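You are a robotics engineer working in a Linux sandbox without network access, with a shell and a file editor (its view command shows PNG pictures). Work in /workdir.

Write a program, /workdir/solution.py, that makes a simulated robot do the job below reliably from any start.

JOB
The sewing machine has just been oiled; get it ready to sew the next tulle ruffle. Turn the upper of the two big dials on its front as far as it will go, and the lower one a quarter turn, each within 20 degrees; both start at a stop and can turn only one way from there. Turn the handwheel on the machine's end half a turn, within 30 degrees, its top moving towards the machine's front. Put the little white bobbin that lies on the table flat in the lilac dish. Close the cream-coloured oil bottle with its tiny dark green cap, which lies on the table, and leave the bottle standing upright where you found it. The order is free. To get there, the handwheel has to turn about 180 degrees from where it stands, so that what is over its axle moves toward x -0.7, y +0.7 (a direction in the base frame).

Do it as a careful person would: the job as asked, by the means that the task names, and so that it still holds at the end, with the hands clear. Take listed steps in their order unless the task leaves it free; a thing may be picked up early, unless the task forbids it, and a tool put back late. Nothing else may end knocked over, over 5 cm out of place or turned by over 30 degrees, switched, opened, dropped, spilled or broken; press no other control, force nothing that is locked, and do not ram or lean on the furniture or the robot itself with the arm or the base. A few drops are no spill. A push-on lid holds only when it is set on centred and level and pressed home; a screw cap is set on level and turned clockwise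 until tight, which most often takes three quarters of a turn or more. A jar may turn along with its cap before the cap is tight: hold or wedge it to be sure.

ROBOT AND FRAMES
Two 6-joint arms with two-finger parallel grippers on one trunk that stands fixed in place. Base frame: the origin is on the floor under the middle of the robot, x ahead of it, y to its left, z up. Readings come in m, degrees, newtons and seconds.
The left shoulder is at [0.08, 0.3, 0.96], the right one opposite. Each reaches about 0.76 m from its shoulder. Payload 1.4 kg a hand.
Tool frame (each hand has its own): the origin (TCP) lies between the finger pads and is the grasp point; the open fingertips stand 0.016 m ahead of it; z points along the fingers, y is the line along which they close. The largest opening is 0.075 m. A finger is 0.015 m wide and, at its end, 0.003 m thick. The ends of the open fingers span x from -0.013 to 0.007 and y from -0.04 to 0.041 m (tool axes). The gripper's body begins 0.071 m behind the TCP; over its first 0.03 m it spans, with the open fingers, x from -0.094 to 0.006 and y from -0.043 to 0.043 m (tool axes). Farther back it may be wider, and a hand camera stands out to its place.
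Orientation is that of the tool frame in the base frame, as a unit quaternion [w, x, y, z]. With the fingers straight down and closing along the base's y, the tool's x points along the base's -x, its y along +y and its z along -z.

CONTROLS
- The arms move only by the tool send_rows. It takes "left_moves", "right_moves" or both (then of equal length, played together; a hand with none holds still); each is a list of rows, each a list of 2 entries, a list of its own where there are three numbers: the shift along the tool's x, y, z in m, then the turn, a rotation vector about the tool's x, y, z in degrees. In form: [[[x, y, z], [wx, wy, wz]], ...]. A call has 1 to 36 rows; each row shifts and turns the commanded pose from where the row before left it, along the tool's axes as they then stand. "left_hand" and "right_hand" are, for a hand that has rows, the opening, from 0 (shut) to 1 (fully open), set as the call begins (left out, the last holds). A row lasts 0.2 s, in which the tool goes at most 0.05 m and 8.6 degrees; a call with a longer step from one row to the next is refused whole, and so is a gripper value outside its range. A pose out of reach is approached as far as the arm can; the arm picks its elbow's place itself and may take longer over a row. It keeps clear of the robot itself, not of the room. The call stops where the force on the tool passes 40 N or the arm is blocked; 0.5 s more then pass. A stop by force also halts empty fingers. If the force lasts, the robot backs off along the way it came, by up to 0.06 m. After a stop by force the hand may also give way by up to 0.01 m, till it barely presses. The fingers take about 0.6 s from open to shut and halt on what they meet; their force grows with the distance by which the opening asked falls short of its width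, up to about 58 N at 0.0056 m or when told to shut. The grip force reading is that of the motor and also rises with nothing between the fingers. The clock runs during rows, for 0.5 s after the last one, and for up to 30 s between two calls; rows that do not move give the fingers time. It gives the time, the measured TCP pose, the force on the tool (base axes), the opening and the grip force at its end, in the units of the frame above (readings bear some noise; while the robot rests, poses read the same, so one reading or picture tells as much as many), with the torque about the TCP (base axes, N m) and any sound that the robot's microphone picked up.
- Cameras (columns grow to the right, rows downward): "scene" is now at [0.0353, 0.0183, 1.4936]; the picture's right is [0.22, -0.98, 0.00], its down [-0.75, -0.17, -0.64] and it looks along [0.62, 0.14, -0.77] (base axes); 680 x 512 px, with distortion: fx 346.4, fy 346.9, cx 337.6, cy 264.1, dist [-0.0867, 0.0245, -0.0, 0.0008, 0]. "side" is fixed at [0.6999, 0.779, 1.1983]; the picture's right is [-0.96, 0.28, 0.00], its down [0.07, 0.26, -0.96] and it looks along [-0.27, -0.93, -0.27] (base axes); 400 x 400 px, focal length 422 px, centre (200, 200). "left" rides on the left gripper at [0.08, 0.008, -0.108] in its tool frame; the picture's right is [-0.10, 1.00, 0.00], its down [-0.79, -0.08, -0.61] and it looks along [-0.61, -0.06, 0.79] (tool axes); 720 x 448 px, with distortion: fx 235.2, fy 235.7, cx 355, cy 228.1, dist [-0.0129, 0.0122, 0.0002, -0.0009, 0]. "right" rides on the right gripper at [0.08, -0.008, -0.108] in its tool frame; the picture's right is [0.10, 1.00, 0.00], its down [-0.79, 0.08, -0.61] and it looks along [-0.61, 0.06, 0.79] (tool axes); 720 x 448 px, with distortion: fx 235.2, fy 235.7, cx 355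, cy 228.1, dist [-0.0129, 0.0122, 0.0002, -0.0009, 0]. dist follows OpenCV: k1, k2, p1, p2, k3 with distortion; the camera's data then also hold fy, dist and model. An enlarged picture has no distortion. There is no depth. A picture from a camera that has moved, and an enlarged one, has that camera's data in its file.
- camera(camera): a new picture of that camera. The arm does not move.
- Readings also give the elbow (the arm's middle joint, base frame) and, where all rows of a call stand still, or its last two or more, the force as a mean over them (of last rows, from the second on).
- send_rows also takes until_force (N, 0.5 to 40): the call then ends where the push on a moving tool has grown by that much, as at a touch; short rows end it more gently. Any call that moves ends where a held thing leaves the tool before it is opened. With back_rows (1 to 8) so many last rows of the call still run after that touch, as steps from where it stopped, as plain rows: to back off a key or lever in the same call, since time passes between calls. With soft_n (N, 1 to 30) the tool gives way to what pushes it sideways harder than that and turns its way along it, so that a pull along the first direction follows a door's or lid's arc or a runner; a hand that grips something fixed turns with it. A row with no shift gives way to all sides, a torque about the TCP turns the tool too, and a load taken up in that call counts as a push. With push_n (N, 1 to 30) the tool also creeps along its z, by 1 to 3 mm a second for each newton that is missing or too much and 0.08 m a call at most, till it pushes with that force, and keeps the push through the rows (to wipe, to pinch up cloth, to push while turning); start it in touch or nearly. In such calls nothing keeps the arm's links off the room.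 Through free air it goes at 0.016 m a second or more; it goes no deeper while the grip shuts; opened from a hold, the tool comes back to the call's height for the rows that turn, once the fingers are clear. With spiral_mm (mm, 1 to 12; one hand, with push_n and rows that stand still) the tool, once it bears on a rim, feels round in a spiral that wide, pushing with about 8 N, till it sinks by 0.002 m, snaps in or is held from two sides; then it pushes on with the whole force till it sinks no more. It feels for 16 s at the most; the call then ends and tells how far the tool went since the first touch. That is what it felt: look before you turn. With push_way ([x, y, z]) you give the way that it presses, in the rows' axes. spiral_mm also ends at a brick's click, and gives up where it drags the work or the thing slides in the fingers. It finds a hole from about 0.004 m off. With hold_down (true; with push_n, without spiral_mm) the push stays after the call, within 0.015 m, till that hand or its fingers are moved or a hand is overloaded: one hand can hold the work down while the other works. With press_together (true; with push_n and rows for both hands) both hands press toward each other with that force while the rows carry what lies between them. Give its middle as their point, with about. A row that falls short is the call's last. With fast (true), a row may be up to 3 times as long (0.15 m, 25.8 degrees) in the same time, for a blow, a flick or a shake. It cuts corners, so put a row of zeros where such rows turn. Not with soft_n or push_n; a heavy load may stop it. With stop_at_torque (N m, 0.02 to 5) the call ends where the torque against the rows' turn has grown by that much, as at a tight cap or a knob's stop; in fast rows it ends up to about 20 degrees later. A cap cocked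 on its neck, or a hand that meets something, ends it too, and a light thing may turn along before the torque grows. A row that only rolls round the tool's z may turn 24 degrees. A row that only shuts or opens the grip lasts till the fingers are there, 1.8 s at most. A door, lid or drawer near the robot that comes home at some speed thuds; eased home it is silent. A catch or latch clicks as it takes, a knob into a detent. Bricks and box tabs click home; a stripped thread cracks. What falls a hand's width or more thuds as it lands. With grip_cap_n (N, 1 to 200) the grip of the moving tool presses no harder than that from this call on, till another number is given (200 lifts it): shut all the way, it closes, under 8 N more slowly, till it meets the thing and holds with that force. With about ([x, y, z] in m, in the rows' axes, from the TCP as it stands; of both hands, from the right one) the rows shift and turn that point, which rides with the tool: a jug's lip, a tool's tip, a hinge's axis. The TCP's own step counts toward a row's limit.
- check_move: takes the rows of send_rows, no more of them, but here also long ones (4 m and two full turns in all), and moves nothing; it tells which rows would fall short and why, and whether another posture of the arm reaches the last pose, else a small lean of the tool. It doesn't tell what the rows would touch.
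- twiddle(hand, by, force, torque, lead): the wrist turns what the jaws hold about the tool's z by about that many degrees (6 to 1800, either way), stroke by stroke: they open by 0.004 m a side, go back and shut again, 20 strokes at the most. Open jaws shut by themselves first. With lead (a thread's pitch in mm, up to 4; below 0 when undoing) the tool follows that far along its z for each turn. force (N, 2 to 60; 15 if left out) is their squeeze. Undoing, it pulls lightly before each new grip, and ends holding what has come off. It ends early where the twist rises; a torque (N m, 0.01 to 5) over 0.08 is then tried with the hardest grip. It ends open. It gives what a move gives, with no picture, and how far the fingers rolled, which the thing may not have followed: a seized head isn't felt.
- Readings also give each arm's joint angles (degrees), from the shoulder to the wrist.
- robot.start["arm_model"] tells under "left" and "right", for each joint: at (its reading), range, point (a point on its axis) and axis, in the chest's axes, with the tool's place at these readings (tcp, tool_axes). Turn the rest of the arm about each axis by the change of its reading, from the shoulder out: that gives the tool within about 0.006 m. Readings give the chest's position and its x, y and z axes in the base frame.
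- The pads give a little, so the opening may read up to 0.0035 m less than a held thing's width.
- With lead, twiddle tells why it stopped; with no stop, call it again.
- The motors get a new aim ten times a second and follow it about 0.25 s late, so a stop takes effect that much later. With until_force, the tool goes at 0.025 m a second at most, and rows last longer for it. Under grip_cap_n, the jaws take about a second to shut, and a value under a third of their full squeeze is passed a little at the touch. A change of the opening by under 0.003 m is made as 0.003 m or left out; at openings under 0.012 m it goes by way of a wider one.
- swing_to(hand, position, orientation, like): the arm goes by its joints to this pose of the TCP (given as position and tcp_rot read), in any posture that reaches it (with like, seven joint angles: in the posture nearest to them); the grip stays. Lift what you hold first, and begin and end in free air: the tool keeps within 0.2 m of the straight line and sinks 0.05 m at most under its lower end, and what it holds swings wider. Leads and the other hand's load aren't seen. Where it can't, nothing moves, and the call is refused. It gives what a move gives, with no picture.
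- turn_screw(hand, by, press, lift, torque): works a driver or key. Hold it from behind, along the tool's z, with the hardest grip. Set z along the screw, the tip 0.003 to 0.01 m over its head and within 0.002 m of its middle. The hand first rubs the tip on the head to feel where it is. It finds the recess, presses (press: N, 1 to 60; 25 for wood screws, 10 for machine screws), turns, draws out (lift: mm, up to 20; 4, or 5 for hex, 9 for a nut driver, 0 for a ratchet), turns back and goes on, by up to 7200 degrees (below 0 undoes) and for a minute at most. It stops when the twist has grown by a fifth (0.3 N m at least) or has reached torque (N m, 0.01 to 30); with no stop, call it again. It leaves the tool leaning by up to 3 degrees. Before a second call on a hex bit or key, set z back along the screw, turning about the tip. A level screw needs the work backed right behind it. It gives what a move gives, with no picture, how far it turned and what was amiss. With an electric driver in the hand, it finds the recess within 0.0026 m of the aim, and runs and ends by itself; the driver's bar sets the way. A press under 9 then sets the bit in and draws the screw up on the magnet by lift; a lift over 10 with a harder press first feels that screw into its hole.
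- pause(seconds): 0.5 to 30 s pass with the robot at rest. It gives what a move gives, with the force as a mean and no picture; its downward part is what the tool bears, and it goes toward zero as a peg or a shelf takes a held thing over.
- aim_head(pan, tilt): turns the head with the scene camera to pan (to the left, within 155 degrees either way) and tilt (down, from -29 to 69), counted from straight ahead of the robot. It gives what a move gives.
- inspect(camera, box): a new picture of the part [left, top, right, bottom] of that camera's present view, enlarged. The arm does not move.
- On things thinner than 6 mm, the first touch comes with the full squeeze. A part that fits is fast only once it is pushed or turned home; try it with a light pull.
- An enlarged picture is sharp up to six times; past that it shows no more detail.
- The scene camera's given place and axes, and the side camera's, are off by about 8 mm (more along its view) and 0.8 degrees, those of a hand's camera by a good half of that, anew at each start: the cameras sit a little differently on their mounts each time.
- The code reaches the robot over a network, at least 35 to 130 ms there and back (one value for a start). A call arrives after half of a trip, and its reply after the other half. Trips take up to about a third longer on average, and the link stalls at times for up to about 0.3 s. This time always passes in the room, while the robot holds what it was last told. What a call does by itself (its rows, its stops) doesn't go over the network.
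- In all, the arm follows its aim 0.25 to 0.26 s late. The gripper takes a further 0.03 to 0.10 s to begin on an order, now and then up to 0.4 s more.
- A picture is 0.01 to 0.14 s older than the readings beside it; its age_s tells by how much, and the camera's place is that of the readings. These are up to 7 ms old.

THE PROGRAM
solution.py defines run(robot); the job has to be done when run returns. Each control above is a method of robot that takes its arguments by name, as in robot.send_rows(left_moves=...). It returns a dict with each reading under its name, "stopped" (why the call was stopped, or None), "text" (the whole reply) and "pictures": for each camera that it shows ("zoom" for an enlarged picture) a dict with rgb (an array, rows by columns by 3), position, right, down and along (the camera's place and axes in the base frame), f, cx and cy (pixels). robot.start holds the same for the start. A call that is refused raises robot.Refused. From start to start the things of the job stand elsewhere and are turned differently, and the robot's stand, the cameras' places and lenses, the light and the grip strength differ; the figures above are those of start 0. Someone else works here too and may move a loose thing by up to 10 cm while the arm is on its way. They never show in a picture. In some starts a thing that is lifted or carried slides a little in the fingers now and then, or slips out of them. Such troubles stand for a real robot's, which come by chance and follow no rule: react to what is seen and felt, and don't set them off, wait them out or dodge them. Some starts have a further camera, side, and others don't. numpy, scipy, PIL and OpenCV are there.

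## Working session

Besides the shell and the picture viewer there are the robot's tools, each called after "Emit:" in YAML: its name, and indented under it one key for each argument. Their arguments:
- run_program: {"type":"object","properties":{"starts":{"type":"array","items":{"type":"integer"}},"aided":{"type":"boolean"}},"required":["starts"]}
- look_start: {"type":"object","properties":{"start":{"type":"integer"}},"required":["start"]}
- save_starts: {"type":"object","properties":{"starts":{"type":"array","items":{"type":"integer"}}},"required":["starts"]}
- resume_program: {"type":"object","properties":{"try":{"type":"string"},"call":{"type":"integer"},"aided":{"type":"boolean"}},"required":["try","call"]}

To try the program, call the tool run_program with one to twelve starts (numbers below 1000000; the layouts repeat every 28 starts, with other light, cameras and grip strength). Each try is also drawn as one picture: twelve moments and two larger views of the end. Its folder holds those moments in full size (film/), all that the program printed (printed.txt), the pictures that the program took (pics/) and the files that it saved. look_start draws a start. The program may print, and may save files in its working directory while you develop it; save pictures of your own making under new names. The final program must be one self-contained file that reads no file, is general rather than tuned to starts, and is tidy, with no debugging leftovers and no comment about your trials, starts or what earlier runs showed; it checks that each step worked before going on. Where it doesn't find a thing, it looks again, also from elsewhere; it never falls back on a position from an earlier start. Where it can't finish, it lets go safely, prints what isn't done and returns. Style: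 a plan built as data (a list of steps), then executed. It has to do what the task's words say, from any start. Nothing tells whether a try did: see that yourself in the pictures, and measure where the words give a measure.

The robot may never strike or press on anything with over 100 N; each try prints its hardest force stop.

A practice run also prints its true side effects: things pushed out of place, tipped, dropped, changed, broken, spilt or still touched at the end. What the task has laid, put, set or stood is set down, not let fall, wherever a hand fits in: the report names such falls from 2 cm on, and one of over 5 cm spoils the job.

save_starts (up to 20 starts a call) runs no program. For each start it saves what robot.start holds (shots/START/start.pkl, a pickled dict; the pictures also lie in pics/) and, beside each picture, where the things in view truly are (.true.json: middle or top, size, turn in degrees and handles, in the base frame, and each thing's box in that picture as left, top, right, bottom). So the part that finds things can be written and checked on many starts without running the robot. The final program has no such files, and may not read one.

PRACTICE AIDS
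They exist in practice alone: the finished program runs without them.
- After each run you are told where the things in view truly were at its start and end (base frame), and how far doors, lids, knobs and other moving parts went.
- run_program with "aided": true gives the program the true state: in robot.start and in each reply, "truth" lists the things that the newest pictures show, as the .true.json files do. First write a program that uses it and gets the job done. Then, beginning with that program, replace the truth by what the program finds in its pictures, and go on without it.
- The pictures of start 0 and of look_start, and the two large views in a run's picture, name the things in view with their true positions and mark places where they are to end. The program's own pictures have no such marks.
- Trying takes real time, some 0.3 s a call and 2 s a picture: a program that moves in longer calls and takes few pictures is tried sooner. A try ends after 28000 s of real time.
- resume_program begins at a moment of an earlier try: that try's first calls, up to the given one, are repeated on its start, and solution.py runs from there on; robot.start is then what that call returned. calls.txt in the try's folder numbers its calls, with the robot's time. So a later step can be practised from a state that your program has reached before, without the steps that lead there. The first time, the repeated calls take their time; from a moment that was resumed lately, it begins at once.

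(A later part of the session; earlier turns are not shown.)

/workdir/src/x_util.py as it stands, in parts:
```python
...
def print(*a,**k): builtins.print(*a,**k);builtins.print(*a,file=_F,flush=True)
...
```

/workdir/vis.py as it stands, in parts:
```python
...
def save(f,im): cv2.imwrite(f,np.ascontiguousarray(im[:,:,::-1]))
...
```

```bash
cd /workdir && sed -n 1320,1677p solution.py
```

```text
def stroke(bench, arm, knob, degrees, points, axes):
    """Take hold of a knob, turn it through some poses and let go; returns whether more strokes may follow."""
    point, facing = points[0], axes[0]
    arm.grip(knob.opening)
    bench.room.travel(arm, arm.inverse(point - STANDOFF * facing[:, 2], facing)[0])
    if knob is HANDWHEEL:
        sight_wheel(bench, arm)
        if arm.stretch(arm.inverse(points, axes)[0], 29).any():
            return True
    arm.slide(point - 0.7 * STANDOFF * facing[:, 2], facing, 0.04)
    arm.settle(point - 0.7 * STANDOFF * facing[:, 2], 0.0015, 4)
    try:
        for beyond in (0.0, 0.003, 0.006, 0.009):
            arm.slide(point + beyond * facing[:, 2], facing, 0.03)
            if not knob.ribbed or (arm.point - point) @ facing[:, 2] < beyond - 0.0035:
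                break
        arm.grip(0, 25)
        if abs(arm.width - knob.width) > 0.004:
            raise Trouble(f'the fingers have missed the {knob.name}')
        path = arm.trail(points + arm.point - point + 0.001 * knob.ribbed * facing[:, 2], arm.axes @ facing.T @ axes)
        bench.angles[knob] += degrees
        with suppress(Stopped):
            arm.follow(path, 0.1, **({'stop_at_torque': 0.4} if knob in DIALS else {}))
            return True
        return False
    finally:
        arm.grip(knob.opening)
        arm.anchor()
        arm.slide(arm.point - STANDOFF * arm.axes[:, 2])


def turn_knob(bench, knob, degrees, tolerance=6):
    """Turn a knob, stroke by stroke, till it stands at some degrees from where it was found."""
    goal = bench.first_angles[knob] + degrees
    arm = face_knob(bench, knob, goal - bench.angles[knob])
    while abs(goal - bench.angles[knob]) > tolerance / 2:
        worth, part, poses = plan_stroke(bench, arm, knob, goal - bench.angles[knob])
        if not worth:
            raise Trouble(f'the {arm.side} hand cannot take the {knob.name} as it stands')
        if not stroke(bench, arm, knob, part, *poses):
            return


def is_turned(bench, knob, degrees, tolerance):
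    return abs(measure_knob(bench, knob) - degrees) <= tolerance


def turn_to_stop(bench, dial):
    """Turn a dial a little past the end of its scale, or past where it stands, so that it meets its stop."""
    turn_knob(bench, dial, max(SCALE_END, bench.angles[dial] - bench.first_angles[dial]) + 14)


def is_at_stop(bench, dial):
    """Whether a dial shows the end of its scale and has stayed behind the hand that would turn it farther."""
    asked = bench.angles.get(dial, 0.0)
    turned = measure_knob(bench, dial)
    if turned < SCALE_END - 8:
        bench.stopped.discard(dial)
    elif asked - bench.angles[dial] > 7:
        bench.stopped.add(dial)
    return dial in bench.stopped


# ---------------------------------------------------------------- carrying small things

HOVER = 0.07
SEATS = {DISH: 0.004, BOTTLE: 0.1255}
DIPS = {BOBBIN: (90, 80, 100, 70, 110, 120, 55), CAP: (45, 50, 55, 60, 70, 80, 42, 40)}


@dataclass
class Pinch:
    """A way to take or leave a thing: the tool's axes, the step back from it, and how good that is."""
    arm: Arm
    dip: float
    axes: np.ndarray
    back: np.ndarray
    worth: float


def pinch_point(axes, foot):
    """Where the tool stands when the fingers' ends are around an upright thing, level with its foot."""
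    level = np.maximum(-axes[..., 2, 0], 0)
    tip = FINGERTIP + (0.005 * level - 0.001)[..., None] * [1, 0, 0]
    return foot - apply(axes, tip) + ((0.007 - tip[..., 0]) * level)[..., None] * UP


def opening_for(shape):
    return 2 * shape.radius + 0.014


def plan_pinch(bench, arm, dip, shape, foot, ground, hover=HOVER, slants=(0.0,), tried=()):
    """The roomiest heading for pinching a thing that stands on some ground, in full view of the hand camera."""
    axes = turn(UP, np.arange(-120, 121, 5)) @ pointing(0, dip)
    backs = hover * unit([(1 - slant) * UP - slant * axes[:, :, 2] for slant in slants])
    points = pinch_point(axes, foot + 0.002 * UP) + np.linspace(0, 1, 4)[:, None, None, None] * backs
    joints, reached = arm.inverse(points, axes)
    touch = (shape.name, ground, 'table')
    gaps = bench.room.clearance(arm, joints, opening_for(shape), touch).min(0)
    sights = np.linspace(foot + 0.002 * UP, points + axes @ arm.mount.position, 12)
    usable = reached.all(0) & (bench.room.distance(sights, touch).min((0, 1)) > 0.004)
    strain = np.sum((joints[0, ..., 3:] - [0, 90, 0]) ** 2, -1) / 5e6 + 0.002 * ~arm.allowed(joints, -6).all(0)
    strain += 3e-5 * arm.stretch(joints, 48).max(0) ** 2 + 0.002 * np.array(slants)[:, None]
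    worth = np.where(usable, np.minimum(gaps, 0.025) - strain, -1)
    for pinch in tried:
        worth[(worth > 0) & (pinch.arm is arm) & (np.sum(axes * pinch.axes, (1, 2)) > 2.7)] *= 0.6
    best = np.unravel_index(worth.argmax(), worth.shape)
    return Pinch(arm, dip, axes[best[1]], backs[best], worth[best])


def plan_leave(bench, arm, dip, shape, holder):
    """The pinch for setting a thing onto its seat, with the fingers' backs kept off the holder's rim."""
    return plan_pinch(bench, arm, min(dip, 100), shape, bench.places[holder] + SEATS[holder] * UP, holder.name, 0.05)


def plan_carry(bench, shape, holder):
    """The best pinch for picking a thing up that can also set it into its holder; those tried before count less."""
    plans = []
    for dip in DIPS[shape]:
        for arm in bench.arms:
            take = plan_pinch(bench, arm, dip, shape, bench.places[shape], 'table', slants=(0.0, 0.5, 1.0, 1.5),
                              tried=bench.pinches[shape])
            leave = plan_leave(bench, arm, dip, shape, holder)
            plans.append(replace(take, worth=min(take.worth, leave.worth) + 0.05 * (take.worth + leave.worth)))
        best = max(plans, key=lambda plan: plan.worth)
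        if best.worth > 0.018:
            break
    if best.worth < -0.003:
        raise Trouble(f'no hand has room to take the {shape.name}')
    bench.pinches[shape].append(best)
    return best


def hover_at(bench, pinch, point):
    joints, _ = pinch.arm.inverse(point + pinch.back, pinch.axes)
    bench.room.travel(pinch.arm, joints)


def sight(arm, shape, foot, reach, **options):
    """Where a standing thing is, as measured by a hand camera within reach of where it is expected."""
    top = shape.profile[-1][1]
    focus = foot + max(top - 0.03, top / 2) * UP
    view = arm.look(focus, 2 * reach + 3.5 * shape.radius)
    freedom = view.towards(focus) * [[reach], [reach], [0.015]]
    seen, axis, match = trace(view, shape, foot, freedom, tilt=5 * (shape is BOTTLE), **options)
    if match < 0.38:
        raise Trouble(f'the {shape.name} is not where it was')
    return seen + SEATS.get(shape, 0.0) * (axis - UP)


def close_in(pinch, shape, foot, rise):
    """Bring the open fingers around a thing, some way above its foot, measuring it on the way; returns its foot."""
    arm, axes = pinch.arm, pinch.axes
    foot = sight(arm, shape, foot, 0.025)
    above = (shape.profile[-1][1] + 0.004) * UP
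    arm.slide(pinch_point(axes, foot) + above + 0.1 * pinch.back, axes, 0.05)
    foot = sight(arm, shape, foot, 0.012)
    arm.settle(pinch_point(axes, foot) + above, 0.0015)
    arm.slide(pinch_point(axes, foot) + rise * UP, axes, 0.02)
    miss = arm.settle(pinch_point(axes, foot) + rise * UP, 0.0015)
    if np.linalg.norm(miss) > 0.005:
        arm.slide(arm.point + pinch.back)
        raise Trouble(f'the fingers do not get around the {shape.name}')
    return sight(arm, shape, foot, 0.008)


class Load:
    """A thing in the fingers, with its foot and its axis in the tool's axes."""

    def __init__(self, arm, shape, foot):
        self.arm, self.shape = arm, shape
        self.foot, self.axis = ((foot - arm.point) @ arm.axes) * [1, 0, 1], UP @ arm.axes

    @property
    def held(self):
        return 1.1 * self.shape.radius < self.arm.width < 2.2 * self.shape.radius

    def check(self):
        if not self.held:
            raise Trouble(f'the {self.shape.name} is not in the fingers')

    def remeasure(self):
        """Look whether the thing has slid in the fingers."""
        self.check()
        point, axes = self.arm.point, self.arm.axes
        foot, axis = point + axes @ self.foot, axes @ self.axis
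        view = self.arm.look(foot + self.shape.middle * axis, 0.05)
        seen, _, match = trace(view, self.shape, foot, view.towards(foot) * [[0.003], [0.008], [0.0003]], axis)
        if match > 0.3:
            self.foot = (seen - point) @ axes

    def tool_point(self, foot, axes):
        """Where the tool stands when the thing rests on a place, on its lower edge if it is tilted."""
        return foot - axes @ self.foot + self.shape.radius * np.linalg.norm((axes @ self.axis)[:2]) * UP

    def release(self, back):
        self.arm.grip(opening_for(self.shape) - 0.004)
        self.arm.slide(self.arm.point + back, speed=0.05)


def approach(bench, load, dip, holder):
    """Carry a load to above its holder, wherever that now stands; returns the pinch and the holder's foot."""
    for _ in range(3):
        pinch = plan_leave(bench, load.arm, dip, load.shape, holder)
        if pinch.worth < -0.005:
            break
        hover_at(bench, pinch, load.tool_point(bench.places[holder] + SEATS[holder] * UP, pinch.axes))
        load.check()
        with suppress(Trouble):
            return pinch, sight(load.arm, holder, bench.places[holder], 0.025)
        if not bench.spot_from_head(holder):
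            break
    raise Trouble(f'the {holder.name} is out of sight or out of reach')


def set_into(bench, load, dip, holder):
    """Lower a load onto its seat in a holder and let go."""
    arm, height = load.arm, SEATS[holder] * UP
    pinch, foot = approach(bench, load, dip, holder)
    for _ in range(3):
        arm.slide(load.tool_point(foot + height + 0.022 * UP, pinch.axes), pinch.axes, 0.04)
        load.remeasure()
        foot = sight(arm, holder, foot, 0.012)
        arm.settle(load.tool_point(foot + height + 0.016 * UP, pinch.axes))
        arm.slide(load.tool_point(foot + height, pinch.axes), pinch.axes, 0.015)
        arm.grip(0)
        load.remeasure()
        foot = sight(arm, holder, foot, 0.012, hidden=lambda points: points[:, 2] > foot[2] + 0.12)
        miss = arm.point - load.tool_point(foot + height, arm.axes)
        if np.linalg.norm(miss[:2]) < 0.006 and miss[2] < 0.005:
            return load.release(pinch.back)
    raise Trouble(f'the {load.shape.name} does not go down onto the {holder.name}')


def carry(bench, shape, holder):
    """Pick a thing up from the table and set it into a holder, or else put it back."""
    bench.find(holder)
    bench.find(shape)
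    pinch = plan_carry(bench, shape, holder)
    arm = pinch.arm
    arm.grip(opening_for(shape))
    hover_at(bench, pinch, pinch_point(pinch.axes, bench.places[shape]))
    foot = close_in(pinch, shape, bench.places[shape], 0.002)
    arm.grip(0, 12)
    load = Load(arm, shape, foot)
    del bench.room.blocks[shape.name]
    try:
        arm.slide(arm.point + pinch.back)
        load.check()
        set_into(bench, load, pinch.dip, holder)
    finally:
        if load.held:
            arm.slide(arm.point + 0.03 * UP)
            hover_at(bench, pinch, load.tool_point(foot, pinch.axes))
            arm.slide(load.tool_point(foot, pinch.axes), pinch.axes, 0.03)
            load.release(pinch.back)


def is_seated(bench, shape, holder):
    """Whether the head sees a thing sitting upright on its seat in a holder."""
    seat = bench.find(holder) + SEATS[holder] * UP
    view = bench.glance(seat + shape.middle * UP, 0.09)
    _, _, match = trace(view, shape, seat, np.diag([1, 1, 0]) * (0.016 if holder is DISH else 0.004))
    return match > 0.5


def press_cap(bench):
    """Take the cap from above, press it home, and see that it lifts the bottle with it."""
    seat = bench.places[BOTTLE] + SEATS[BOTTLE] * UP
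    pinches = [plan_pinch(bench, arm, dip, CAP, seat + 0.004 * UP, BOTTLE.name, 0.028)
               for arm in bench.arms for dip in (90, 85, 80, 75, 70)]
    pinch = max(pinches, key=lambda pinch: min(pinch.worth, 0.012) + pinch.dip / 2000 + pinch.worth / 10)
    if pinch.worth < 0.002:
        raise Trouble('no hand can get above the bottle')
    arm = pinch.arm
    arm.grip(opening_for(CAP))
    hover_at(bench, pinch, pinch_point(pinch.axes, seat + 0.004 * UP))
    foot = close_in(pinch, CAP, seat, 0.006)
    arm.grip(0, 30)
    load, rest = Load(arm, CAP, foot), arm.point
    try:
        load.check()
        for force in (8, 16, 24, 30, 15, 0):
            joints = arm.trail([np.r_[rest[:2], arm.point[2]]], [pinch.axes])[0]
            arm.steer([arm.bearing(joints, -force * UP, FINGERTIP)], 0.03)
        heights = []
        for lift in (0.0, 0.009):
            arm.slide(rest + lift * UP, pinch.axes, 0.02)
            arm.settle(rest + lift * UP, 0.002)
            bottle = sight(arm, BOTTLE, foot + (lift / 2 - SEATS[BOTTLE]) * UP, 0.012,
                           hidden=lambda points: points[:, 2] > foot[2] - 0.004)
            heights.append([arm.point[2], bottle[2]])
        hand, bottle = np.diff(heights, axis=0)[0]
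        bench.cap_holds = bottle > 0.6 * hand > 0.003
    finally:
        arm.slide(rest, pinch.axes, 0.015)
        arm.settle(rest - 0.001 * UP, 0.002, 3)
        load.release(0.7 * pinch.back)


def close_bottle(bench):
    if not is_seated(bench, CAP, BOTTLE):
        carry(bench, CAP, BOTTLE)
        bench.park()
    press_cap(bench)


def is_closed(bench):
    return bench.cap_holds and is_seated(bench, CAP, BOTTLE)


# ---------------------------------------------------------------- the plan

@dataclass(frozen=True)
class Step:
    """A part of the job, with the function that does it and the one that checks it; both take the arguments."""
    what: str
    act: object
    is_done: object
    arguments: tuple = ()


PLAN = [
    Step('turn the upper dial as far as it will go', turn_to_stop, is_at_stop, (UPPER_DIAL,)),
    Step('turn the lower dial a quarter turn', turn_knob, is_turned, (LOWER_DIAL, 90, 8)),
    Step('turn the handwheel half a turn', turn_knob, is_turned, (HANDWHEEL, 180, 14)),
    Step('lay the bobbin in the dish', carry, is_seated, (BOBBIN, DISH)),
    Step('close the oil bottle', close_bottle, is_closed),
]


def work_at(bench, step, attempts):
    """Act until a step is seen to be done; returns whether it is."""
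    for attempt in range(attempts + 1):
        try:
            bench.park()
            bench.look_around()
            if step.is_done(bench, *step.arguments):
                return True
            if attempt < attempts:
                step.act(bench, *step.arguments)
        except (Trouble, ValueError, bench.robot.Refused) as trouble:
            print(f'{step.what}: {trouble}')
    return False


def run(robot):
    bench = Bench(robot)
    left_to_do = PLAN
    try:
        clear_view(bench)
        survey(bench)
        for attempts in (4, 2):
            left_to_do = [step for step in PLAN if not work_at(bench, step, attempts)]
    except (Trouble, ValueError, robot.Refused) as trouble:
        print(trouble)
    for step in left_to_do:
        print(f'Not done: {step.what}.')
```

```bash
cd /workdir && sed -n 270,305p runs/039_start420104/calls.txt | cut -c1-200; cat runs/039_start420104/printed.txt; cat sv.py | head -30; cat mk.sh tidy.sh lg.sh
```

```text
270 485.4 s send_rows
271 486.6 s send_rows
272 489.4 s send_rows
273 490.6 s send_rows
274 490.7 s inspect
275 493.4 s send_rows
276 494.2 s swing_to
277 495.0 s swing_to
278 497.2 s send_rows
279 500.4 s send_rows
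280 500.5 s camera
281 500.6 s inspect
282 504.1 s inspect
283 504.5 s inspect
284 504.9 s inspect
285 505.1 s inspect
286 505.6 s inspect
287 505.8 s inspect
288 507.4 s inspect
289 507.7 s inspect
290 508.8 s inspect
291 509.0 s inspect
292 510.7 s inspect
293 510.9 s inspect
294 511.9 s inspect
295 512.6 s inspect
296 513.4 s inspect
297 513.6 s inspect
298 514.6 s inspect
299 514.9 s inspect
300 516.5 s swing_to
301 520.9 s send_rows
302 521.0 s camera
303 521.9 s inspect
304 522.9 s swing_to
305 525.9 s send_rows
close the oil bottle: the right arm was stopped (stopped in row 3 (right hand): the held thing left the tool; the commanded pose is now the measured one)
close the oil bottle: the cap is nowhere to be seen
close the oil bottle: the cap is nowhere to be seen
close the oil bottle: the cap is nowhere to be seen
close the oil bottle: the cap is nowhere to be seen
close the oil bottle: the cap is nowhere to be seen
Not done: close the oil bottle.
import sys
exec(open('/workdir/off.py').read())
SH={s.name.replace(' ','_'):s for s in(CAP,BOBBIN,DISH,BOTTLE)};SH['wheel']=WHEEL_RIM
def K(run,k):
    f=sorted(glob.glob(f'/workdir/runs/{run}*/{k}*.pkl'))[0];n,d=list(pickle.load(open(f,'rb')).items())[0];return n,View(**d['view']),d
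if __name__=='__main__':
  ims=[]
  for a in sys.argv[3:]:
    r,ks=a.split(':')
    for k in ks.split(','):
        n,v,d=K(r,k.zfill(2));S=SH.get(n[3:]);im=v.rgb.copy();f=d.get('foot',d.get('seen'))
        if S and f is not None:
            for u in v.project(S.outline(f,d['axis'],v.position)[0]): cv2.circle(im,(int(u[0]+.5),int(u[1]+.5)),2,(255,0,0),-1)
        if v.axes[2,1]>0: im=im[::-1,::-1].copy()
        z=float(sys.argv[2])/max(im.shape);im=cv2.resize(im,None,fx=z,fy=z,interpolation=cv2.INTER_AREA);cv2.putText(im,n,(3,12),0,.4,(255,255,0));ims.append(im)
  mont(ims,'/tmp/m.png',int(sys.argv[1]),1)
cd /workdir; cat src/p[1-9]*.py src/x_util.py $1 > solution.py; python -m py_compile solution.py
cd /workdir; cat src/p[1-9]*.py | grep -v '^ *log(' > solution.py; python -m py_compile solution.py
# lg.sh run-glob : compact log
for d in runs/$1; do echo == $d; grep -v -e "^spot" -e "^seated" -e "^  fit" -e "^ push" -e "^mount" -e "^machine" -e "^SOUND.*click" -e "^read \[" -e "^ low" -e "^ over" $d/log.txt | cut -c1-${2:-130}; done
```

```bash
cd /workdir && python - <<'E'
from PIL import Image
R='runs/039_start420104/pics/'
n=['296_zoom','301_zoom','304_zoom','312_zoom','319_zoom','322_zoom','349_left','363_right']
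W=Image.new('RGB',(1600,800))
for i,k in enumerate(n):
    im=Image.open(R+k+'.png').convert('RGB'); im.thumbnail((400,400)); W.paste(im,(400*(i%4),400*(i//4)))
W.save('/tmp/m.png')
E
```

```text
(no output)
```

View /tmp/m.png

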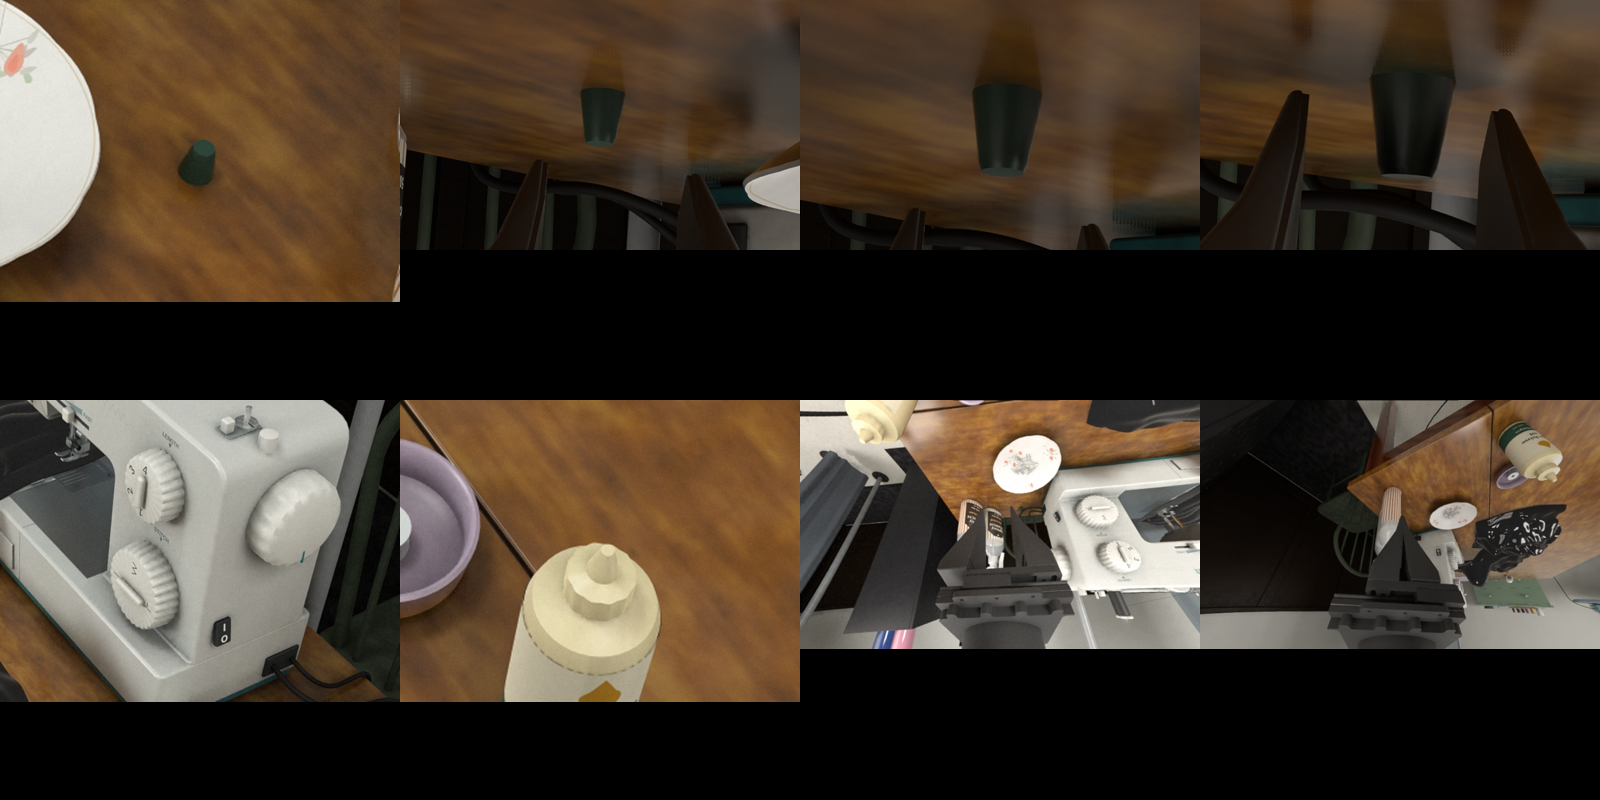

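```bash
cd /workdir && python - <<'E'
from PIL import Image
R='runs/039_start420104/pics/'
n=['295_zoom','323_zoom','324_zoom','325_zoom','326_zoom','327_zoom']
W=Image.new('RGB',(1800,1100))
for i,k in enumerate(n):
    im=Image.open(R+k+'.png').convert('RGB'); print(im.size); im.thumbnail((600,550)); W.paste(im,(600*(i%3),550*(i//3)))
W.save('/tmp/m.png')
E
ls runs/039_start420104/pics | grep -v png | head; ls runs/039_start420104/film
```

```text
(680, 513)
(680, 513)
(680, 513)
(680, 513)
(680, 513)
(680, 513)
000_left.json
000_right.json
000_scene.json
000_side.json
005_zoom.json
010_zoom.json
012_scene.json
013_zoom.json
015_scene.json
016_zoom.json
00_0s.png
01_34s.png
02_90s.png
03_149s.png
04_218s.png
05_336s.png
06_419s.png
07_501s.png
08_609s.png
09_671s.png
10_724s.png
11_793s.png
```

View /tmp/m.png

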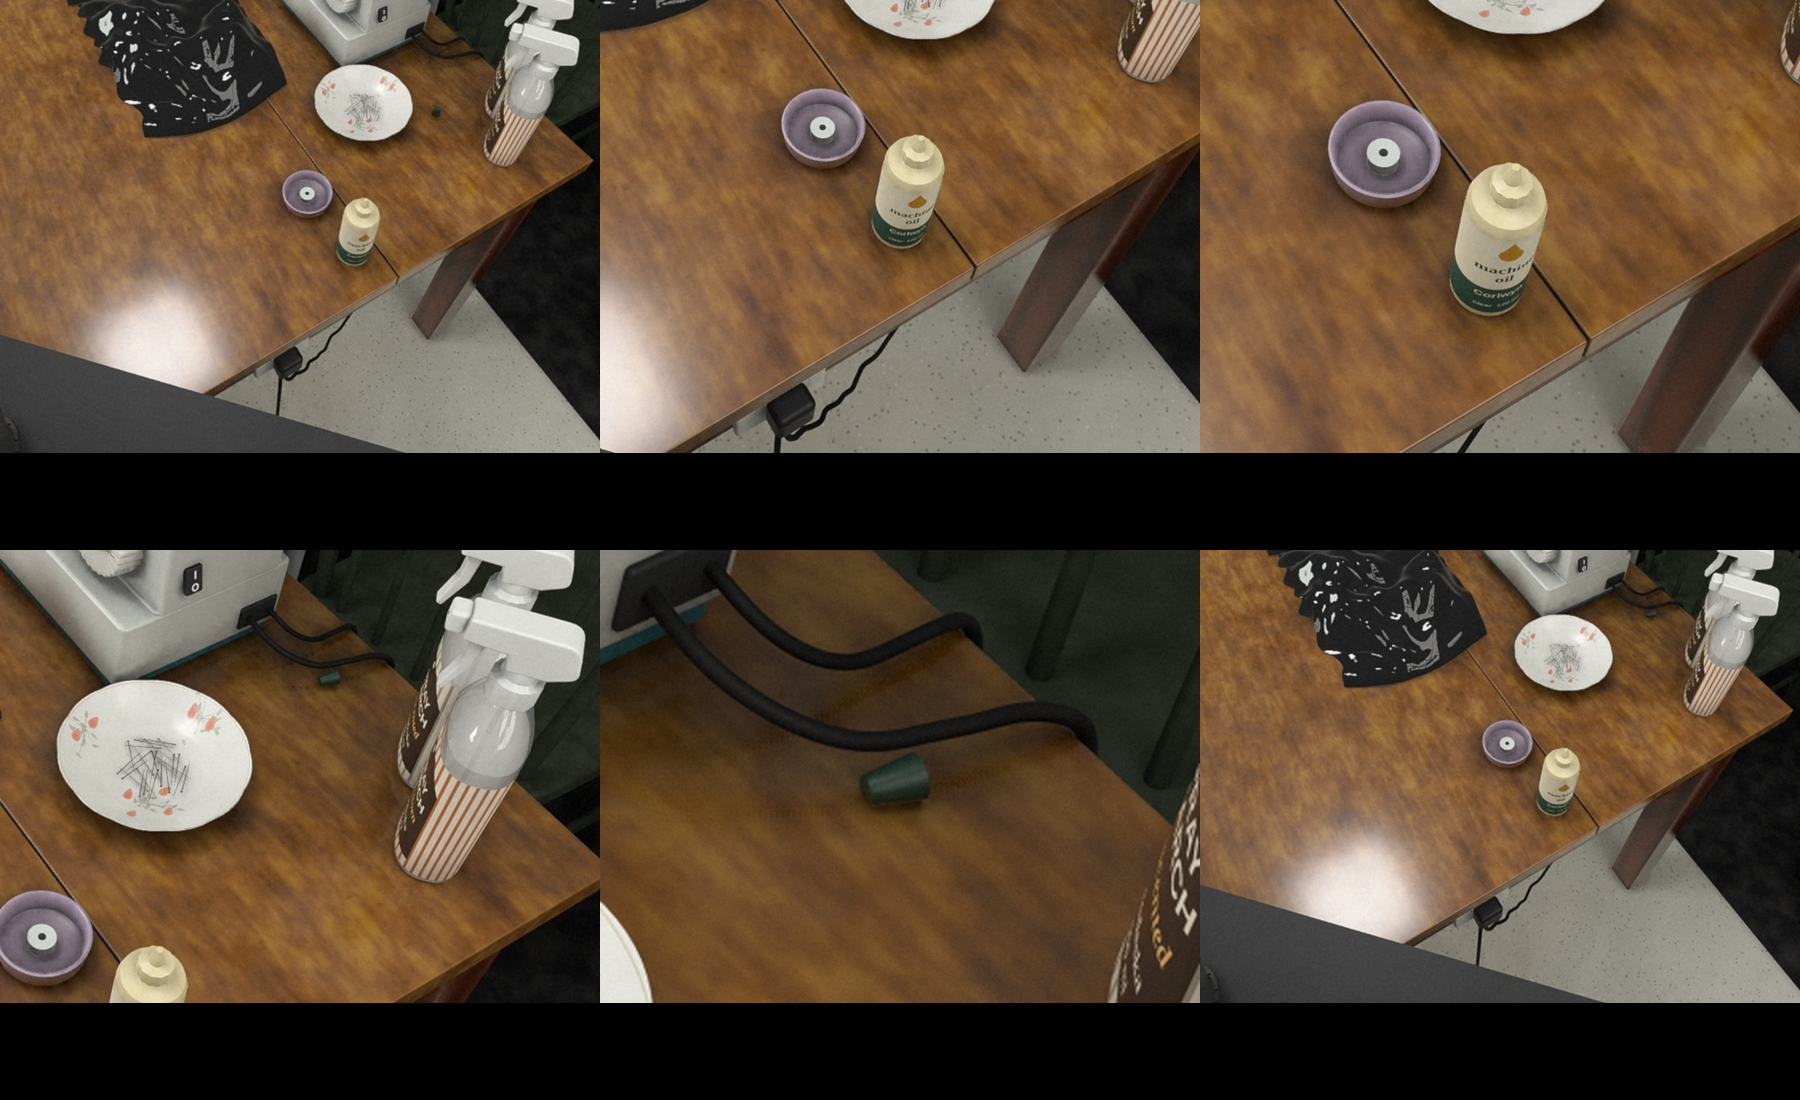

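```bash
cd /workdir && cat off.py; cat src/x_util.py; grep -n "log(" src/p8*.py src/p6*.py| cut -c1-220; ls src; cat runs/039_start420104/pics/312_zoom.json; cat ed.py
```

```text
import glob
DEBUG=[]
for f in sorted(glob.glob('/workdir/src/p[1-9]*.py'))+['/workdir/src/x_util.py']: exec(compile(open(f).read(),f,'exec'))
from dd import *
import truth,time,types,json
def V(D,k): return View(**{a:b for a,b in D[k]['view'].items() if a in View.__dataclass_fields__})
def fake(s): return types.SimpleNamespace(start=truth.start(s))
RUNS=[('011_start%d'%s,s) for s in(0,6,14,22,34,27)]
def pic(path):
    d=json.load(open(path[:-4]+'.json'));d['rgb']=cv2.imread(path)[...,::-1].copy();return View.of(d)
def draw(v,pts,col=(255,0,0),im=None,k=1):
    im=cv2.resize(v.rgb,None,fx=k,fy=k,interpolation=cv2.INTER_CUBIC) if im is None else im
    for u in (v.project(pts).reshape(-1,2)+.5)*k-.5: cv2.circle(im,(int(round(u[0])),int(round(u[1]))),1,col,-1)
    return im
def crop(v,im,p,span,k=1,size=260):
    u=(v.project(p)+.5)*k-.5;h=span/2/v.pixel_size(p)*k
    M=np.array([[size/2/h,0,size/2-u[0]*size/2/h],[0,size/2/h,size/2-u[1]*size/2/h]]);return cv2.warpAffine(im,M,(size,size),flags=cv2.INTER_CUBIC)
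def tworld(s,cloth=True):
    T=truth.things(s);M=Frame(np.array(T['handwheel']['pivot'])*[1,1,0],turn(UP,135));room=Room();B=room.blocks;B.update(machine_blocks(M))
    B['sprays']=spray_blocks(Frame(M.at([-.069,.168,0]),turn(UP,87)))+spray_blocks(Frame(M.at([-.013,.228,0]),turn(UP,83)))
    f=lambda n:np.array(T[n]['centre'])*[1,1,0]+[0,0,.75]
    B['saucer']=[post(M.at([.12,.078,.75]),.074,.028)];B['dish']=[post(f('lilac dish'),.034,.021)];B['oil bottle']=[post(f('machine oil bottle'),.022,.112),post(f('machine oil bottle'),.011,.137)]
    if cloth: B['cloth']=[post(M.at([.3,-.17,.75]),.16,.035),post(M.at([.3,-.19,.75]),.09,.1)]
    return M,room,f
def tbench(s):
    b=Bench(fake(s));b.machine,b.room,f=tworld(s,False)
    v=View.of(truth.start(s)['pictures']['scene'])
    global _H
    if '_H' not in globals():
        v=pic(sorted(glob.glob('runs/011_start0/pics/0*_scene.png'))[1]);M0=search_machine(v)[0];_H=(Heap(v,M0),M0)
    import copy;H=copy.copy(_H[0]);H.corner=H.corner+(b.machine.origin-_H[1].origin)[:2];b.room.blocks['cloth']=[H]
    return b,f
def D(run): return pickle.load(open(f'/workdir/runs/{run}/data.pkl','rb'))
def rbench(run,s):
    """bench rebuilt from a run's first head pictures"""
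    b=Bench(fake(s%28));P=sorted(glob.glob(f'runs/{run}/pics/*.png'));k=[i for i,p in enumerate(P) if p.endswith('_scene.png') and '000_' not in p]
    b.wide=pic(P[k[0]]);rough,_=search_machine(b.wide);view=pic(P[k[0]+1]);fitted,_,m=fit_panel(view,rough,.012)
    axes = turn(UP, np.degrees(np.arctan2(fitted.axes[1, 0], fitted.axes[0, 0])))
    b.machine = Frame(view.at_height(view.project(fitted.at(PANEL)), PANEL[2]) - axes @ PANEL, axes)
    b.reference=pic(P[k[0]+2]);b.room.blocks.update(machine_blocks(b.machine), cloth=[Heap(b.wide, b.machine)])
    b.sprays=search_sprays(pic(P[k[1]]),b.machine);b.room.blocks['sprays']=[x for fr in b.sprays for x in spray_blocks(fr)]
    for l in open(f'runs/{run}/log.txt').read().split('\n')[:8]:
        for S in SAUCER,DISH,BOTTLE:
            if l.startswith('spot '+S.name): b.note(S,np.array(l.split('[')[1].split(']')[0].split(),float))
    return b
np.set_printoptions(precision=4,suppress=True,linewidth=200)
KN=('stitch length dial','stitch pattern dial','handwheel','starch spray bottle')
def truth_now(A,*names):
    if 'truth' not in A.robot.start: return ''
    T=A.robot.camera(camera='scene').get('truth',[])
    return [t['now'] if 'now' in t else (t['centre'],t['yaw'],t['tilt']) for n in names for t in T if t['name']==n and 'top' not in t]
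import pickle
_D={}
def keep(k,v,A=None,**kw):
    _D[k]=dict(view={a:getattr(v,a) for a in View.__dataclass_fields__},**kw)
    if A: _D[k].update(point=A.point,axes=A.axes,width=A.width,joints=A.joints,offset=A.offset,mount_error=A.mount_error)
    pickle.dump(_D,open('data.pkl','wb'));return v
def mm(x): return (np.asarray(x)*1000).round(1)
CN=('oil bottle cap','machine oil bottle')
_LOG=[];_cmd=Arm.command
def _logged(self,aims,opening=None,**o):
    a0,m0=self.aim.copy(),self.motors
    try: _cmd(self,aims,opening,**o)
    finally:
        _LOG.append((self.side,a0,m0,np.array(aims),self.motors,self.read('wrist_force')));pickle.dump(_LOG,open('log.pkl','wb'))
        extra={k:v for k,v in self.reading.items() if 'sound' in k.lower() and v}
        if extra or 'click' in self.reading['text'] or 'thud' in self.reading['text'] or 'crack' in self.reading['text']: log('SOUND',extra,[l for l in self.reading['text'].split('\n') if any(w in l for w in('click','thud','crack','sound'))])
Arm.command=_logged
def revive(robot,s):
    import types
    st=pickle.load(open(f'/workdir/shots/{s}/start.pkl','rb'));b=Bench(types.SimpleNamespace(start=st));b.robot=robot
    for A in b.arms: A.robot,A.reading=robot,robot.start;A.anchor()
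    return b
def log(*a): print(*[np.round(x,3 if isinstance(x,float) else 4) if isinstance(x,(float,np.ndarray,np.floating)) else x for x in a])
def keep_view(k,v,A=None,**kw):
    k='%02d_%s'%(len(_D),k.replace(' ','_'));_D[k]=dict(view={a:getattr(v,a) for a in View.__dataclass_fields__},**kw)
    pickle.dump({k:_D[k]},open(k+'.pkl','wb'));_D[k]=None;return k
import builtins,atexit
_F=open('log.txt','w')
def print(*a,**k): builtins.print(*a,**k);builtins.print(*a,file=_F,flush=True)
def log(*a): builtins.print(*[np.round(x,3 if isinstance(x,float) else 4) if isinstance(x,(float,np.ndarray,np.floating)) else x for x in a],file=_F,flush=True)
src/p8_things.py:85:    log('  fit', shape.name, mm(seen + SEATS.get(shape, 0.0) * (axis - UP) - foot), match, keep_view(shape.name, view, foot=seen, axis=axis))
src/p8_things.py:100:    log(' low', mm(arm.point - pinch_point(axes, foot) - rise * UP))
src/p8_things.py:102:    log(' settled', mm(miss), arm.read('wrist_force'))
src/p8_things.py:131:        log(' held', mm(self.foot), mm((seen - point) @ axes), self.arm.width, match, keep_view(self.shape.name, view, foot=seen, axis=axis))
src/p8_things.py:173:        log(' down', mm(miss), arm.read('wrist_force'), truth_now(arm, *CN))
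src/p8_things.py:185:    log('carry', shape.name, arm.side, pinch.dip, pinch.worth, pinch.axes[:, 0], pinch.back)
src/p8_things.py:209:    log('seated', shape.name, match, keep_view(shape.name, view, foot=seat, axis=UP))
src/p8_things.py:222:    log('press', arm.side, pinch.dip, pinch.worth, pinch.axes[:, 0])
src/p8_things.py:233:            log(' push', force, mm(arm.point - rest), arm.read('wrist_force'), arm.width)
src/p8_things.py:241:            log(' lift', mm(arm.point - rest), bottle, truth_now(arm, *CN))
src/p6_bench.py:69:        log('register', arm.side, arm.offset.round(1), mm(arm.shift))
src/p6_bench.py:84:        log('spot', shape.name, foot, score, match, keep_view(shape.name, close, foot=foot, axis=UP))
src/p6_bench.py:110:        log('machine', matches)
src/p6_bench.py:146:            log('mount', error)
p1_base.py
p2_see.py
p3_things.py
p4_machine.py
p5_room.py
p6_bench.py
p7_knobs.py
p8_things.py
p9_plan.py
x_util.py
{"position": [0.5305, -0.0924, 0.7807], "right": [-0.0254, 0.9926, -0.1184], "down": [0.1408, 0.1208, 0.9826], "along": [0.9897, 0.0083, -0.1428], "f": 1737.9, "cx": 293.2, "cy": 332.7, "age_s": 0.101}def sub(path,*pairs):
    s=open('/workdir/src/'+path).read()
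    for a,b in pairs:
        assert s.count(a)==1,(path,a,s.count(a))
        s=s.replace(a,b)
    open('/workdir/src/'+path,'w').write(s)
```

```bash
cd /workdir && python - <<'E'
from PIL import Image
import glob
fs=sorted(glob.glob('runs/039_start84042/pics/*.png'))
print(fs[-3:])
W=Image.new('RGB',(1360,513))
W.paste(Image.open(fs[-1]).convert('RGB'),(0,0))
W.paste(Image.open('runs/039_start420104/pics/312_zoom.png').convert('RGB'),(680,0))
W.save('/tmp/m.png')
E
```

```text
['runs/039_start84042/pics/323_zoom.png', 'runs/039_start84042/pics/324_zoom.png', 'runs/039_start84042/pics/325_zoom.png']
```

View /tmp/m.png

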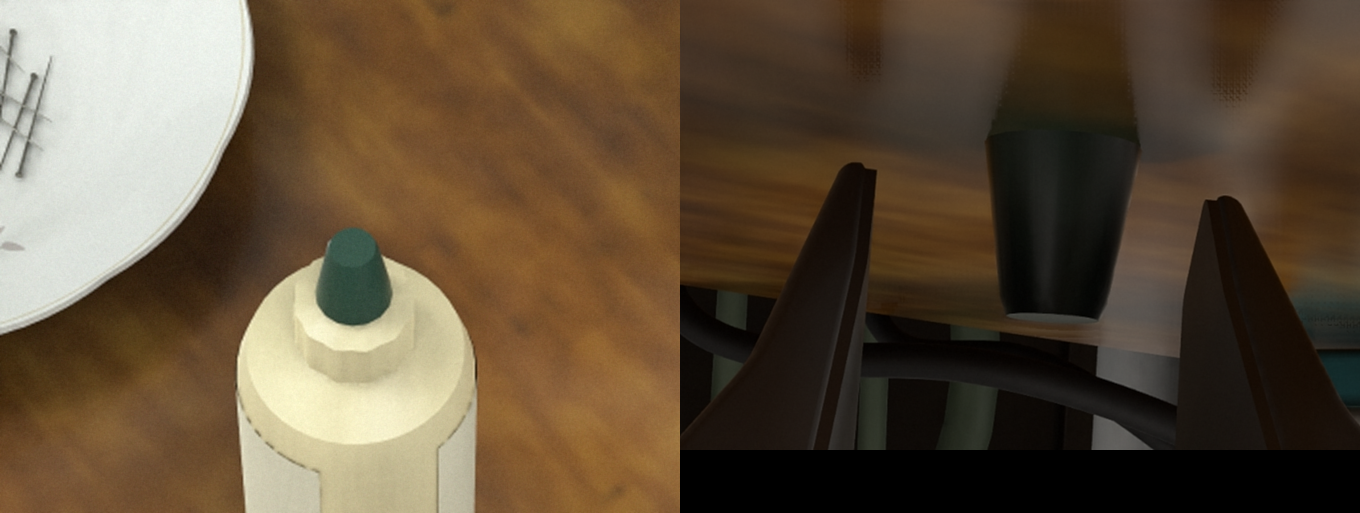

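```bash
cd /workdir && for d in runs/0[2-3]*; do [ -f $d/log.txt ] || continue; awk -v d=$d '/^carry cap/{c=1;printf "%s %s %s\n",d,$3,$4} c&&/^  fit cap/{print} c&&/^ settled/{print} c&&/^ held/{print;c=0}' $d/log.txt | sed 's/[0-9]*_cap//' | tr -s ' ' | tr '\n' '|' | cut -c6-260; echo; done | grep -v '^$' | tail -32
```

```text
025_start60 right 45| fit cap [ 3.1 -3.5 -1. ] 0.867 | fit cap [-0.9 0.4 0.4] 0.857 | settled [-0.4 -0.8 1. ] [ 6. 3.2 -1.3]| fit cap [-1.1 2.3 0.2] 0.759 | held [ 4.2 0. 19.7] [ 4.4 1.3 19.4] 0.01 0.59 |
025_start84 right 45| fit cap [-1.7 -8.6 -4.9] 0.755 | fit cap [-0.7 0.6 0.5] 0.649 | settled [-0.1 0.5 -0.7] [-3.4 -2.2 1.7]| fit cap [ 0.4 1.2 -0.1] 0.538 | held [ 6.6 0. 18.6] [ 8.6 -0. 16.8] 0.01 0.607 |
025_start86 right 45| fit cap [-2.7 -2.3 -0.1] 0.676 | fit cap [-1.2 0.2 0.4] 0.614 | settled [ 0.9 -0.3 0.6] [-2.2 -0.9 0.9]| fit cap [-0.8 1.6 0.3] 0.514 | held [ 6.1 0. 19.1] [ 7. -0.9 18. ] 0.011 0.536 |
026_start112 right 45| fit cap [ 5.3 -5.3 -3. ] 0.867 | fit cap [-0.6 0.3 -0.2] 0.821 | settled [-0.1 0.2 0.5] [-3. -1.7 0.2]| fit cap [-1. 1.7 0.3] 0.764 | held [ 6.9 0. 17.8] [ 5. 0.4 19.3] 0.011 0.749 |
026_start114 right 45| fit cap [ 3.8 -3.7 -2.1] 0.875 | fit cap [-0.3 0.6 0.5] 0.855 | settled [ 0. 0.5 -0.5] [-5.7 -2.1 0.9]| fit cap [-1.1 2. 0.3] 0.81 | held [ 7.1 0. 17.3] [ 6. 1.2 18.4] 0.011 0.598 |
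026_start115 right 45| fit cap [ 4.2 -7.7 -3.4] 0.866 | fit cap [0.3 0.2 0. ] 0.834 | settled [-0.3 -0.4 0.7] [3. 2.8 1.8]| fit cap [0.2 0.7 0.2] 0.746 | held [ 8.4 -0. 17.7] [ 4. 1.2 22.1] 0.01 0.452 |
027_start88 right 45| fit cap [ 4. -1.4 -1.5] 0.75 | fit cap [-0.3 0.9 -0. ] 0.738 | settled [ 0.3 1.1 -0.3] [-6.8 -3.8 1.1]| fit cap [-0.6 2. 0.7] 0.596 | held [ 5.9 0. 16.7] [ 7.6 0.6 15.5] 0.011 0.523 |
027_start89 right 50| fit cap [-3.8 -3.6 -0.6] 0.771 | fit cap [-0.4 -0.1 -0.4] 0.707 | settled [-0.1 0.7 0.2] [-0.6 0.2 1.2]| fit cap [-0.6 1.5 0.4] 0.63 | held [ 6.7 0. 18. ] [ 7.5 0.8 17.5] 0.011 0.69 |
027_start92 left 55| fit cap [-4.5 -1.3 6.5] 0.802 | fit cap [-0.4 -0.2 0.5] 0.708 | settled [ 0.2 0.9 -0.7] [-3.6 1.7 -0.4]| fit cap [0.6 0.8 0.4] 0.579 | held [ 7.6 0. 20.4] [ 7. 0.3 20.1] 0.011 0.428 |
027_start93 right 50| fit cap [-0.6 -1.4 -1.7] 0.781 | fit cap [-0.6 1. -0.3] 0.758 | settled [ 0.7 0.2 -1.1] [-3. -3.1 1.4]| fit cap [-1.1 3.1 0.2] 0.632 | held [ 7.7 0. 19.1] [ 6.2 -0.6 20.5] 0.011 0.607 |
028_start94 right 45| fit cap [ 4.4 -3.3 -5.6] 0.743 | fit cap [-0.7 0.5 0.3] 0.656 | settled [-0.1 0.3 0.1] [-0.9 -1.4 1.4]| fit cap [-1.3 2.1 -0. ] 0.583 | held [ 6.7 0. 18.1] [ 6.8 0.5 17.6] 0.011 0.591 |
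028_start95 left 60| fit cap [-0.2 -0.5 4.8] 0.64 | fit cap [-0.1 -0.4 0.4] 0.608 | settled [-0.8 0.4 0.3] [-2.9 3.2 2.4]| fit cap [ 0.5 0.4 -0.3] 0.574 | held [ 3.4 0. 18.6] [ 3.4 1.7 17.8] 0.012 0.514 |
028_start96 left 55| fit cap [-3.4 0.9 5.8] 0.84 | fit cap [-0.1 -0. 0.3] 0.786 | settled [ 0.5 -0.1 0.9] [-0.1 0.1 1.4]| fit cap [ 0.2 0.3 -0.1] 0.701 | held [ 2.8 0. 19.1] [ 2.9 -1.1 18.7] 0.011 0.604 |
028_start97 right 60| fit cap [-5.6 -5.6 5.3] 0.797 | fit cap [-0.5 0.5 0.4] 0.79 | settled [-0.3 1.1 0.3] [-2.9 -2.1 1.1]| fit cap [-0.6 0.2 -1.2] 0.739 | held [ 4.5 0. 18.3] [ 4.2 1.5 18.5] 0.011 0.676 |
028_start98 left 55| fit cap [-1.6 0.8 3.6] 0.841 | fit cap [-0.3 0.6 0.3] 0.79 | settled [-0.8 1.1 -0.5] [-4.8 2.1 0.9]| fit cap [-0.1 0.1 0.2] 0.776 | held [ 9.7 0. 18. ] [ 8.9 0.9 17.4] 0.01 0.586 |
032_start105 left 55| fit cap [ 2.3 -3.1 2. ] 0.862 | fit cap [-0.5 -0.2 0.9] 0.822 | settled [ 0.4 0.1 -0.4] [-6. 4.4 2.4]| fit cap [0.4 0.2 0.2] 0.769 | held [ 4.9 0. 20.5] [ 4.5 1.8 21. ] 0.011 0.48 |
032_start110 left 50| fit cap [1.4 0.8 0.7] 0.875 | fit cap [-0.7 0.3 -0.4] 0.854 | settled [ 0.2 0.5 -0.1] [-2. 2.3 0.2]| fit cap [-1.6 -1.1 0.7] 0.721 | held [ 7.2 -0. 18.5] [ 7.8 1.5 19. ] 0.011 0.727 |
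032_start111 left 55| fit cap [ 3.8 -1. 9.2] 0.828 | fit cap [ 1.3 1.4 -0.2] 0.784 | settled [ 0. -0.9 -0.7] [-3.8 2.2 1.7]| fit cap [-0.5 -0.7 0.7] 0.71 | held [ 4.3 -0. 20.1] [ 4.8 1.4 20.1] 0.012 0.613 |
032_start126 left 55| fit cap [ 1.1 -0.8 0.7] 0.798 | fit cap [-0.1 0.6 0.3] 0.748 | settled [0.2 0.8 0.2] [-1.2 0.5 1.2]| fit cap [0.3 1.3 0.2] 0.681 | held [ 2.9 0. 18.7] [ 2.8 1.5 18.9] 0.012 0.565 |
033_start100 right 45| fit cap [-0.6 -4.3 -0.1] 0.757 | fit cap [-1.2 0.6 0.1] 0.714 | settled [-0.7 0.2 0.4] [-0.6 -1. 0.7]| fit cap [-1.3 1.8 -0.3] 0.639 | held [ 7.7 0. 16.1] [ 6.1 0.1 17.4] 0.012 0.482 |
033_start101 left 45| fit cap [ 7.3 -5.5 -2.8] 0.803 | fit cap [1.4 2.2 0.3] 0.76 | settled [-0.4 -0.7 0.7] [-0.3 -0.2 0.8]| fit cap [-0.7 -0.1 0.4] 0.623 | held [ 5.7 -0. 18.3] [ 5.7 -0.8 18.3] 0.011 0.648 |
033_start139 left 50| fit cap [ 4.7 -4.7 0.1] 0.776 | fit cap [2.1 2. 0.2] 0.751 | settled [-0.3 0.2 0.2] [-1.5 0.3 1.1]| fit cap [ 0.1 0.4 -0.3] 0.636 | held [ 4.3 0. 19.4] [ 4.4 2.1 18.9] 0.011 0.571 |
033_start99 left 55| fit cap [ 6.4 -7.3 -3. ] 0.882 | fit cap [-0.6 0.2 -0.1] 0.87 | settled [ 0.4 -0. 1.4] [-0.3 0.9 2.2]| fit cap [ 0.1 0.2 -0.5] 0.748 | held [ 5. 0. 18.8] [ 3.7 -1. 20.1] 0.011 0.612 |
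035_start160 right 45| fit cap [ 4.8 -2.2 -4.2] 0.87 | fit cap [4.5 2.7 0.6] 0.871 |runs/035_start160 right 45| fit cap [ 4.7 -2.1 -4.2] 0.866 | fit cap [4.1 2.5 1. ] 0.836 |runs/035_start160 right 45| fit cap [ 4.6 -1.9 -4.2] 0.872 | fit cap [3.6 1.7 0.9
036_start150 right 42| fit cap [-1.2 0.6 2.8] 0.741 | fit cap [-1.3 0.7 0.6] 0.694 | settled [-0.2 1. -0.6] [-3.7 -2.3 2. ]| fit cap [0.5 0.3 0.1] 0.591 | held [ 9.9 0. 19. ] [ 8.6 -0.2 19. ] 0.011 0.659 |
036_start160 right 42| fit cap [ 4. -1.8 -5.7] 0.858 | fit cap [1. 0.5 0.9] 0.835 | settled [-0.8 0.7 0.7] [-5.5 -2.1 0.3]| fit cap [-0.1 1.1 0.3] 0.717 | held [ 7.2 0. 19. ] [ 7.1 -0.7 18.4] 0.011 0.683 |
036_start163 right 45| fit cap [-3.6 -0.6 2.3] 0.799 | fit cap [-0.9 1. 0.8] 0.755 | settled [ 0.5 -0. 0.1] [-4.2 -2.7 0.8]| fit cap [-0.5 2.9 0.5] 0.631 | held [ 7.2 0. 19.2] [ 6.9 -1.2 19.1] 0.011 0.591 |
036_start164 right 42| fit cap [-12.1 -1.1 6.6] 0.723 | fit cap [-0.3 -0.1 0.5] 0.639 | settled [-0.4 1.2 -0.1] [ 2.9 0.7 -0.1]| fit cap [-1.2 2.5 0.4] 0.539 | held [ 4.6 0. 17.9] [ 4.2 -1. 18. ] 0.011 0.455 |
037_start162 left 55| fit cap [-0.7 -2.3 4.8] 0.874 | fit cap [-0.4 -0. 0.5] 0.856 | settled [0.2 0.5 1.3] [-0.3 0.4 0.4]| fit cap [0.2 0. 0.1] 0.796 | held [ 3.9 0. 18.7] [ 4.1 0.8 18.9] 0.012 0.675 |
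037_start164 right 42| fit cap [-13.2 1.6 6.7] 0.709 | fit cap [ 0.5 -3.4 -0. ] 0.665 | settled [ 0.5 -1.2 0.5] [-10.9 -4.4 3.6]| fit cap [-0.8 2.3 -0.2] 0.512 | held [ 5. 0. 18.4] [ 4.6 -0.8 17.9] 0.011 0.465 |
037_start165 right 42| fit cap [ 5.9 -3.9 -3.6] 0.834 | fit cap [-1. 0.6 0.1] 0.785 | settled [ 1. -0.4 1.1] [-6.9 -4. 1.5]| fit cap [-1.9 3.6 0.2] 0.716 | held [ 6.7 0. 17.8] [ 7.1 0.9 17.3] 0.011 0.582 |
037_start166 left 60| fit cap [1.9 1.5 5.4] 0.836 | fit cap [0.3 0.6 1. ] 0.764 | settled [-0.3 0.5 -0.4] [0. 0.7 1.2]| fit cap [-0.2 0.4 -0.2] 0.698 | held [ 3. 0. 18.8] [ 3.3 -0.6 18. ] 0.012 0.545 |
```

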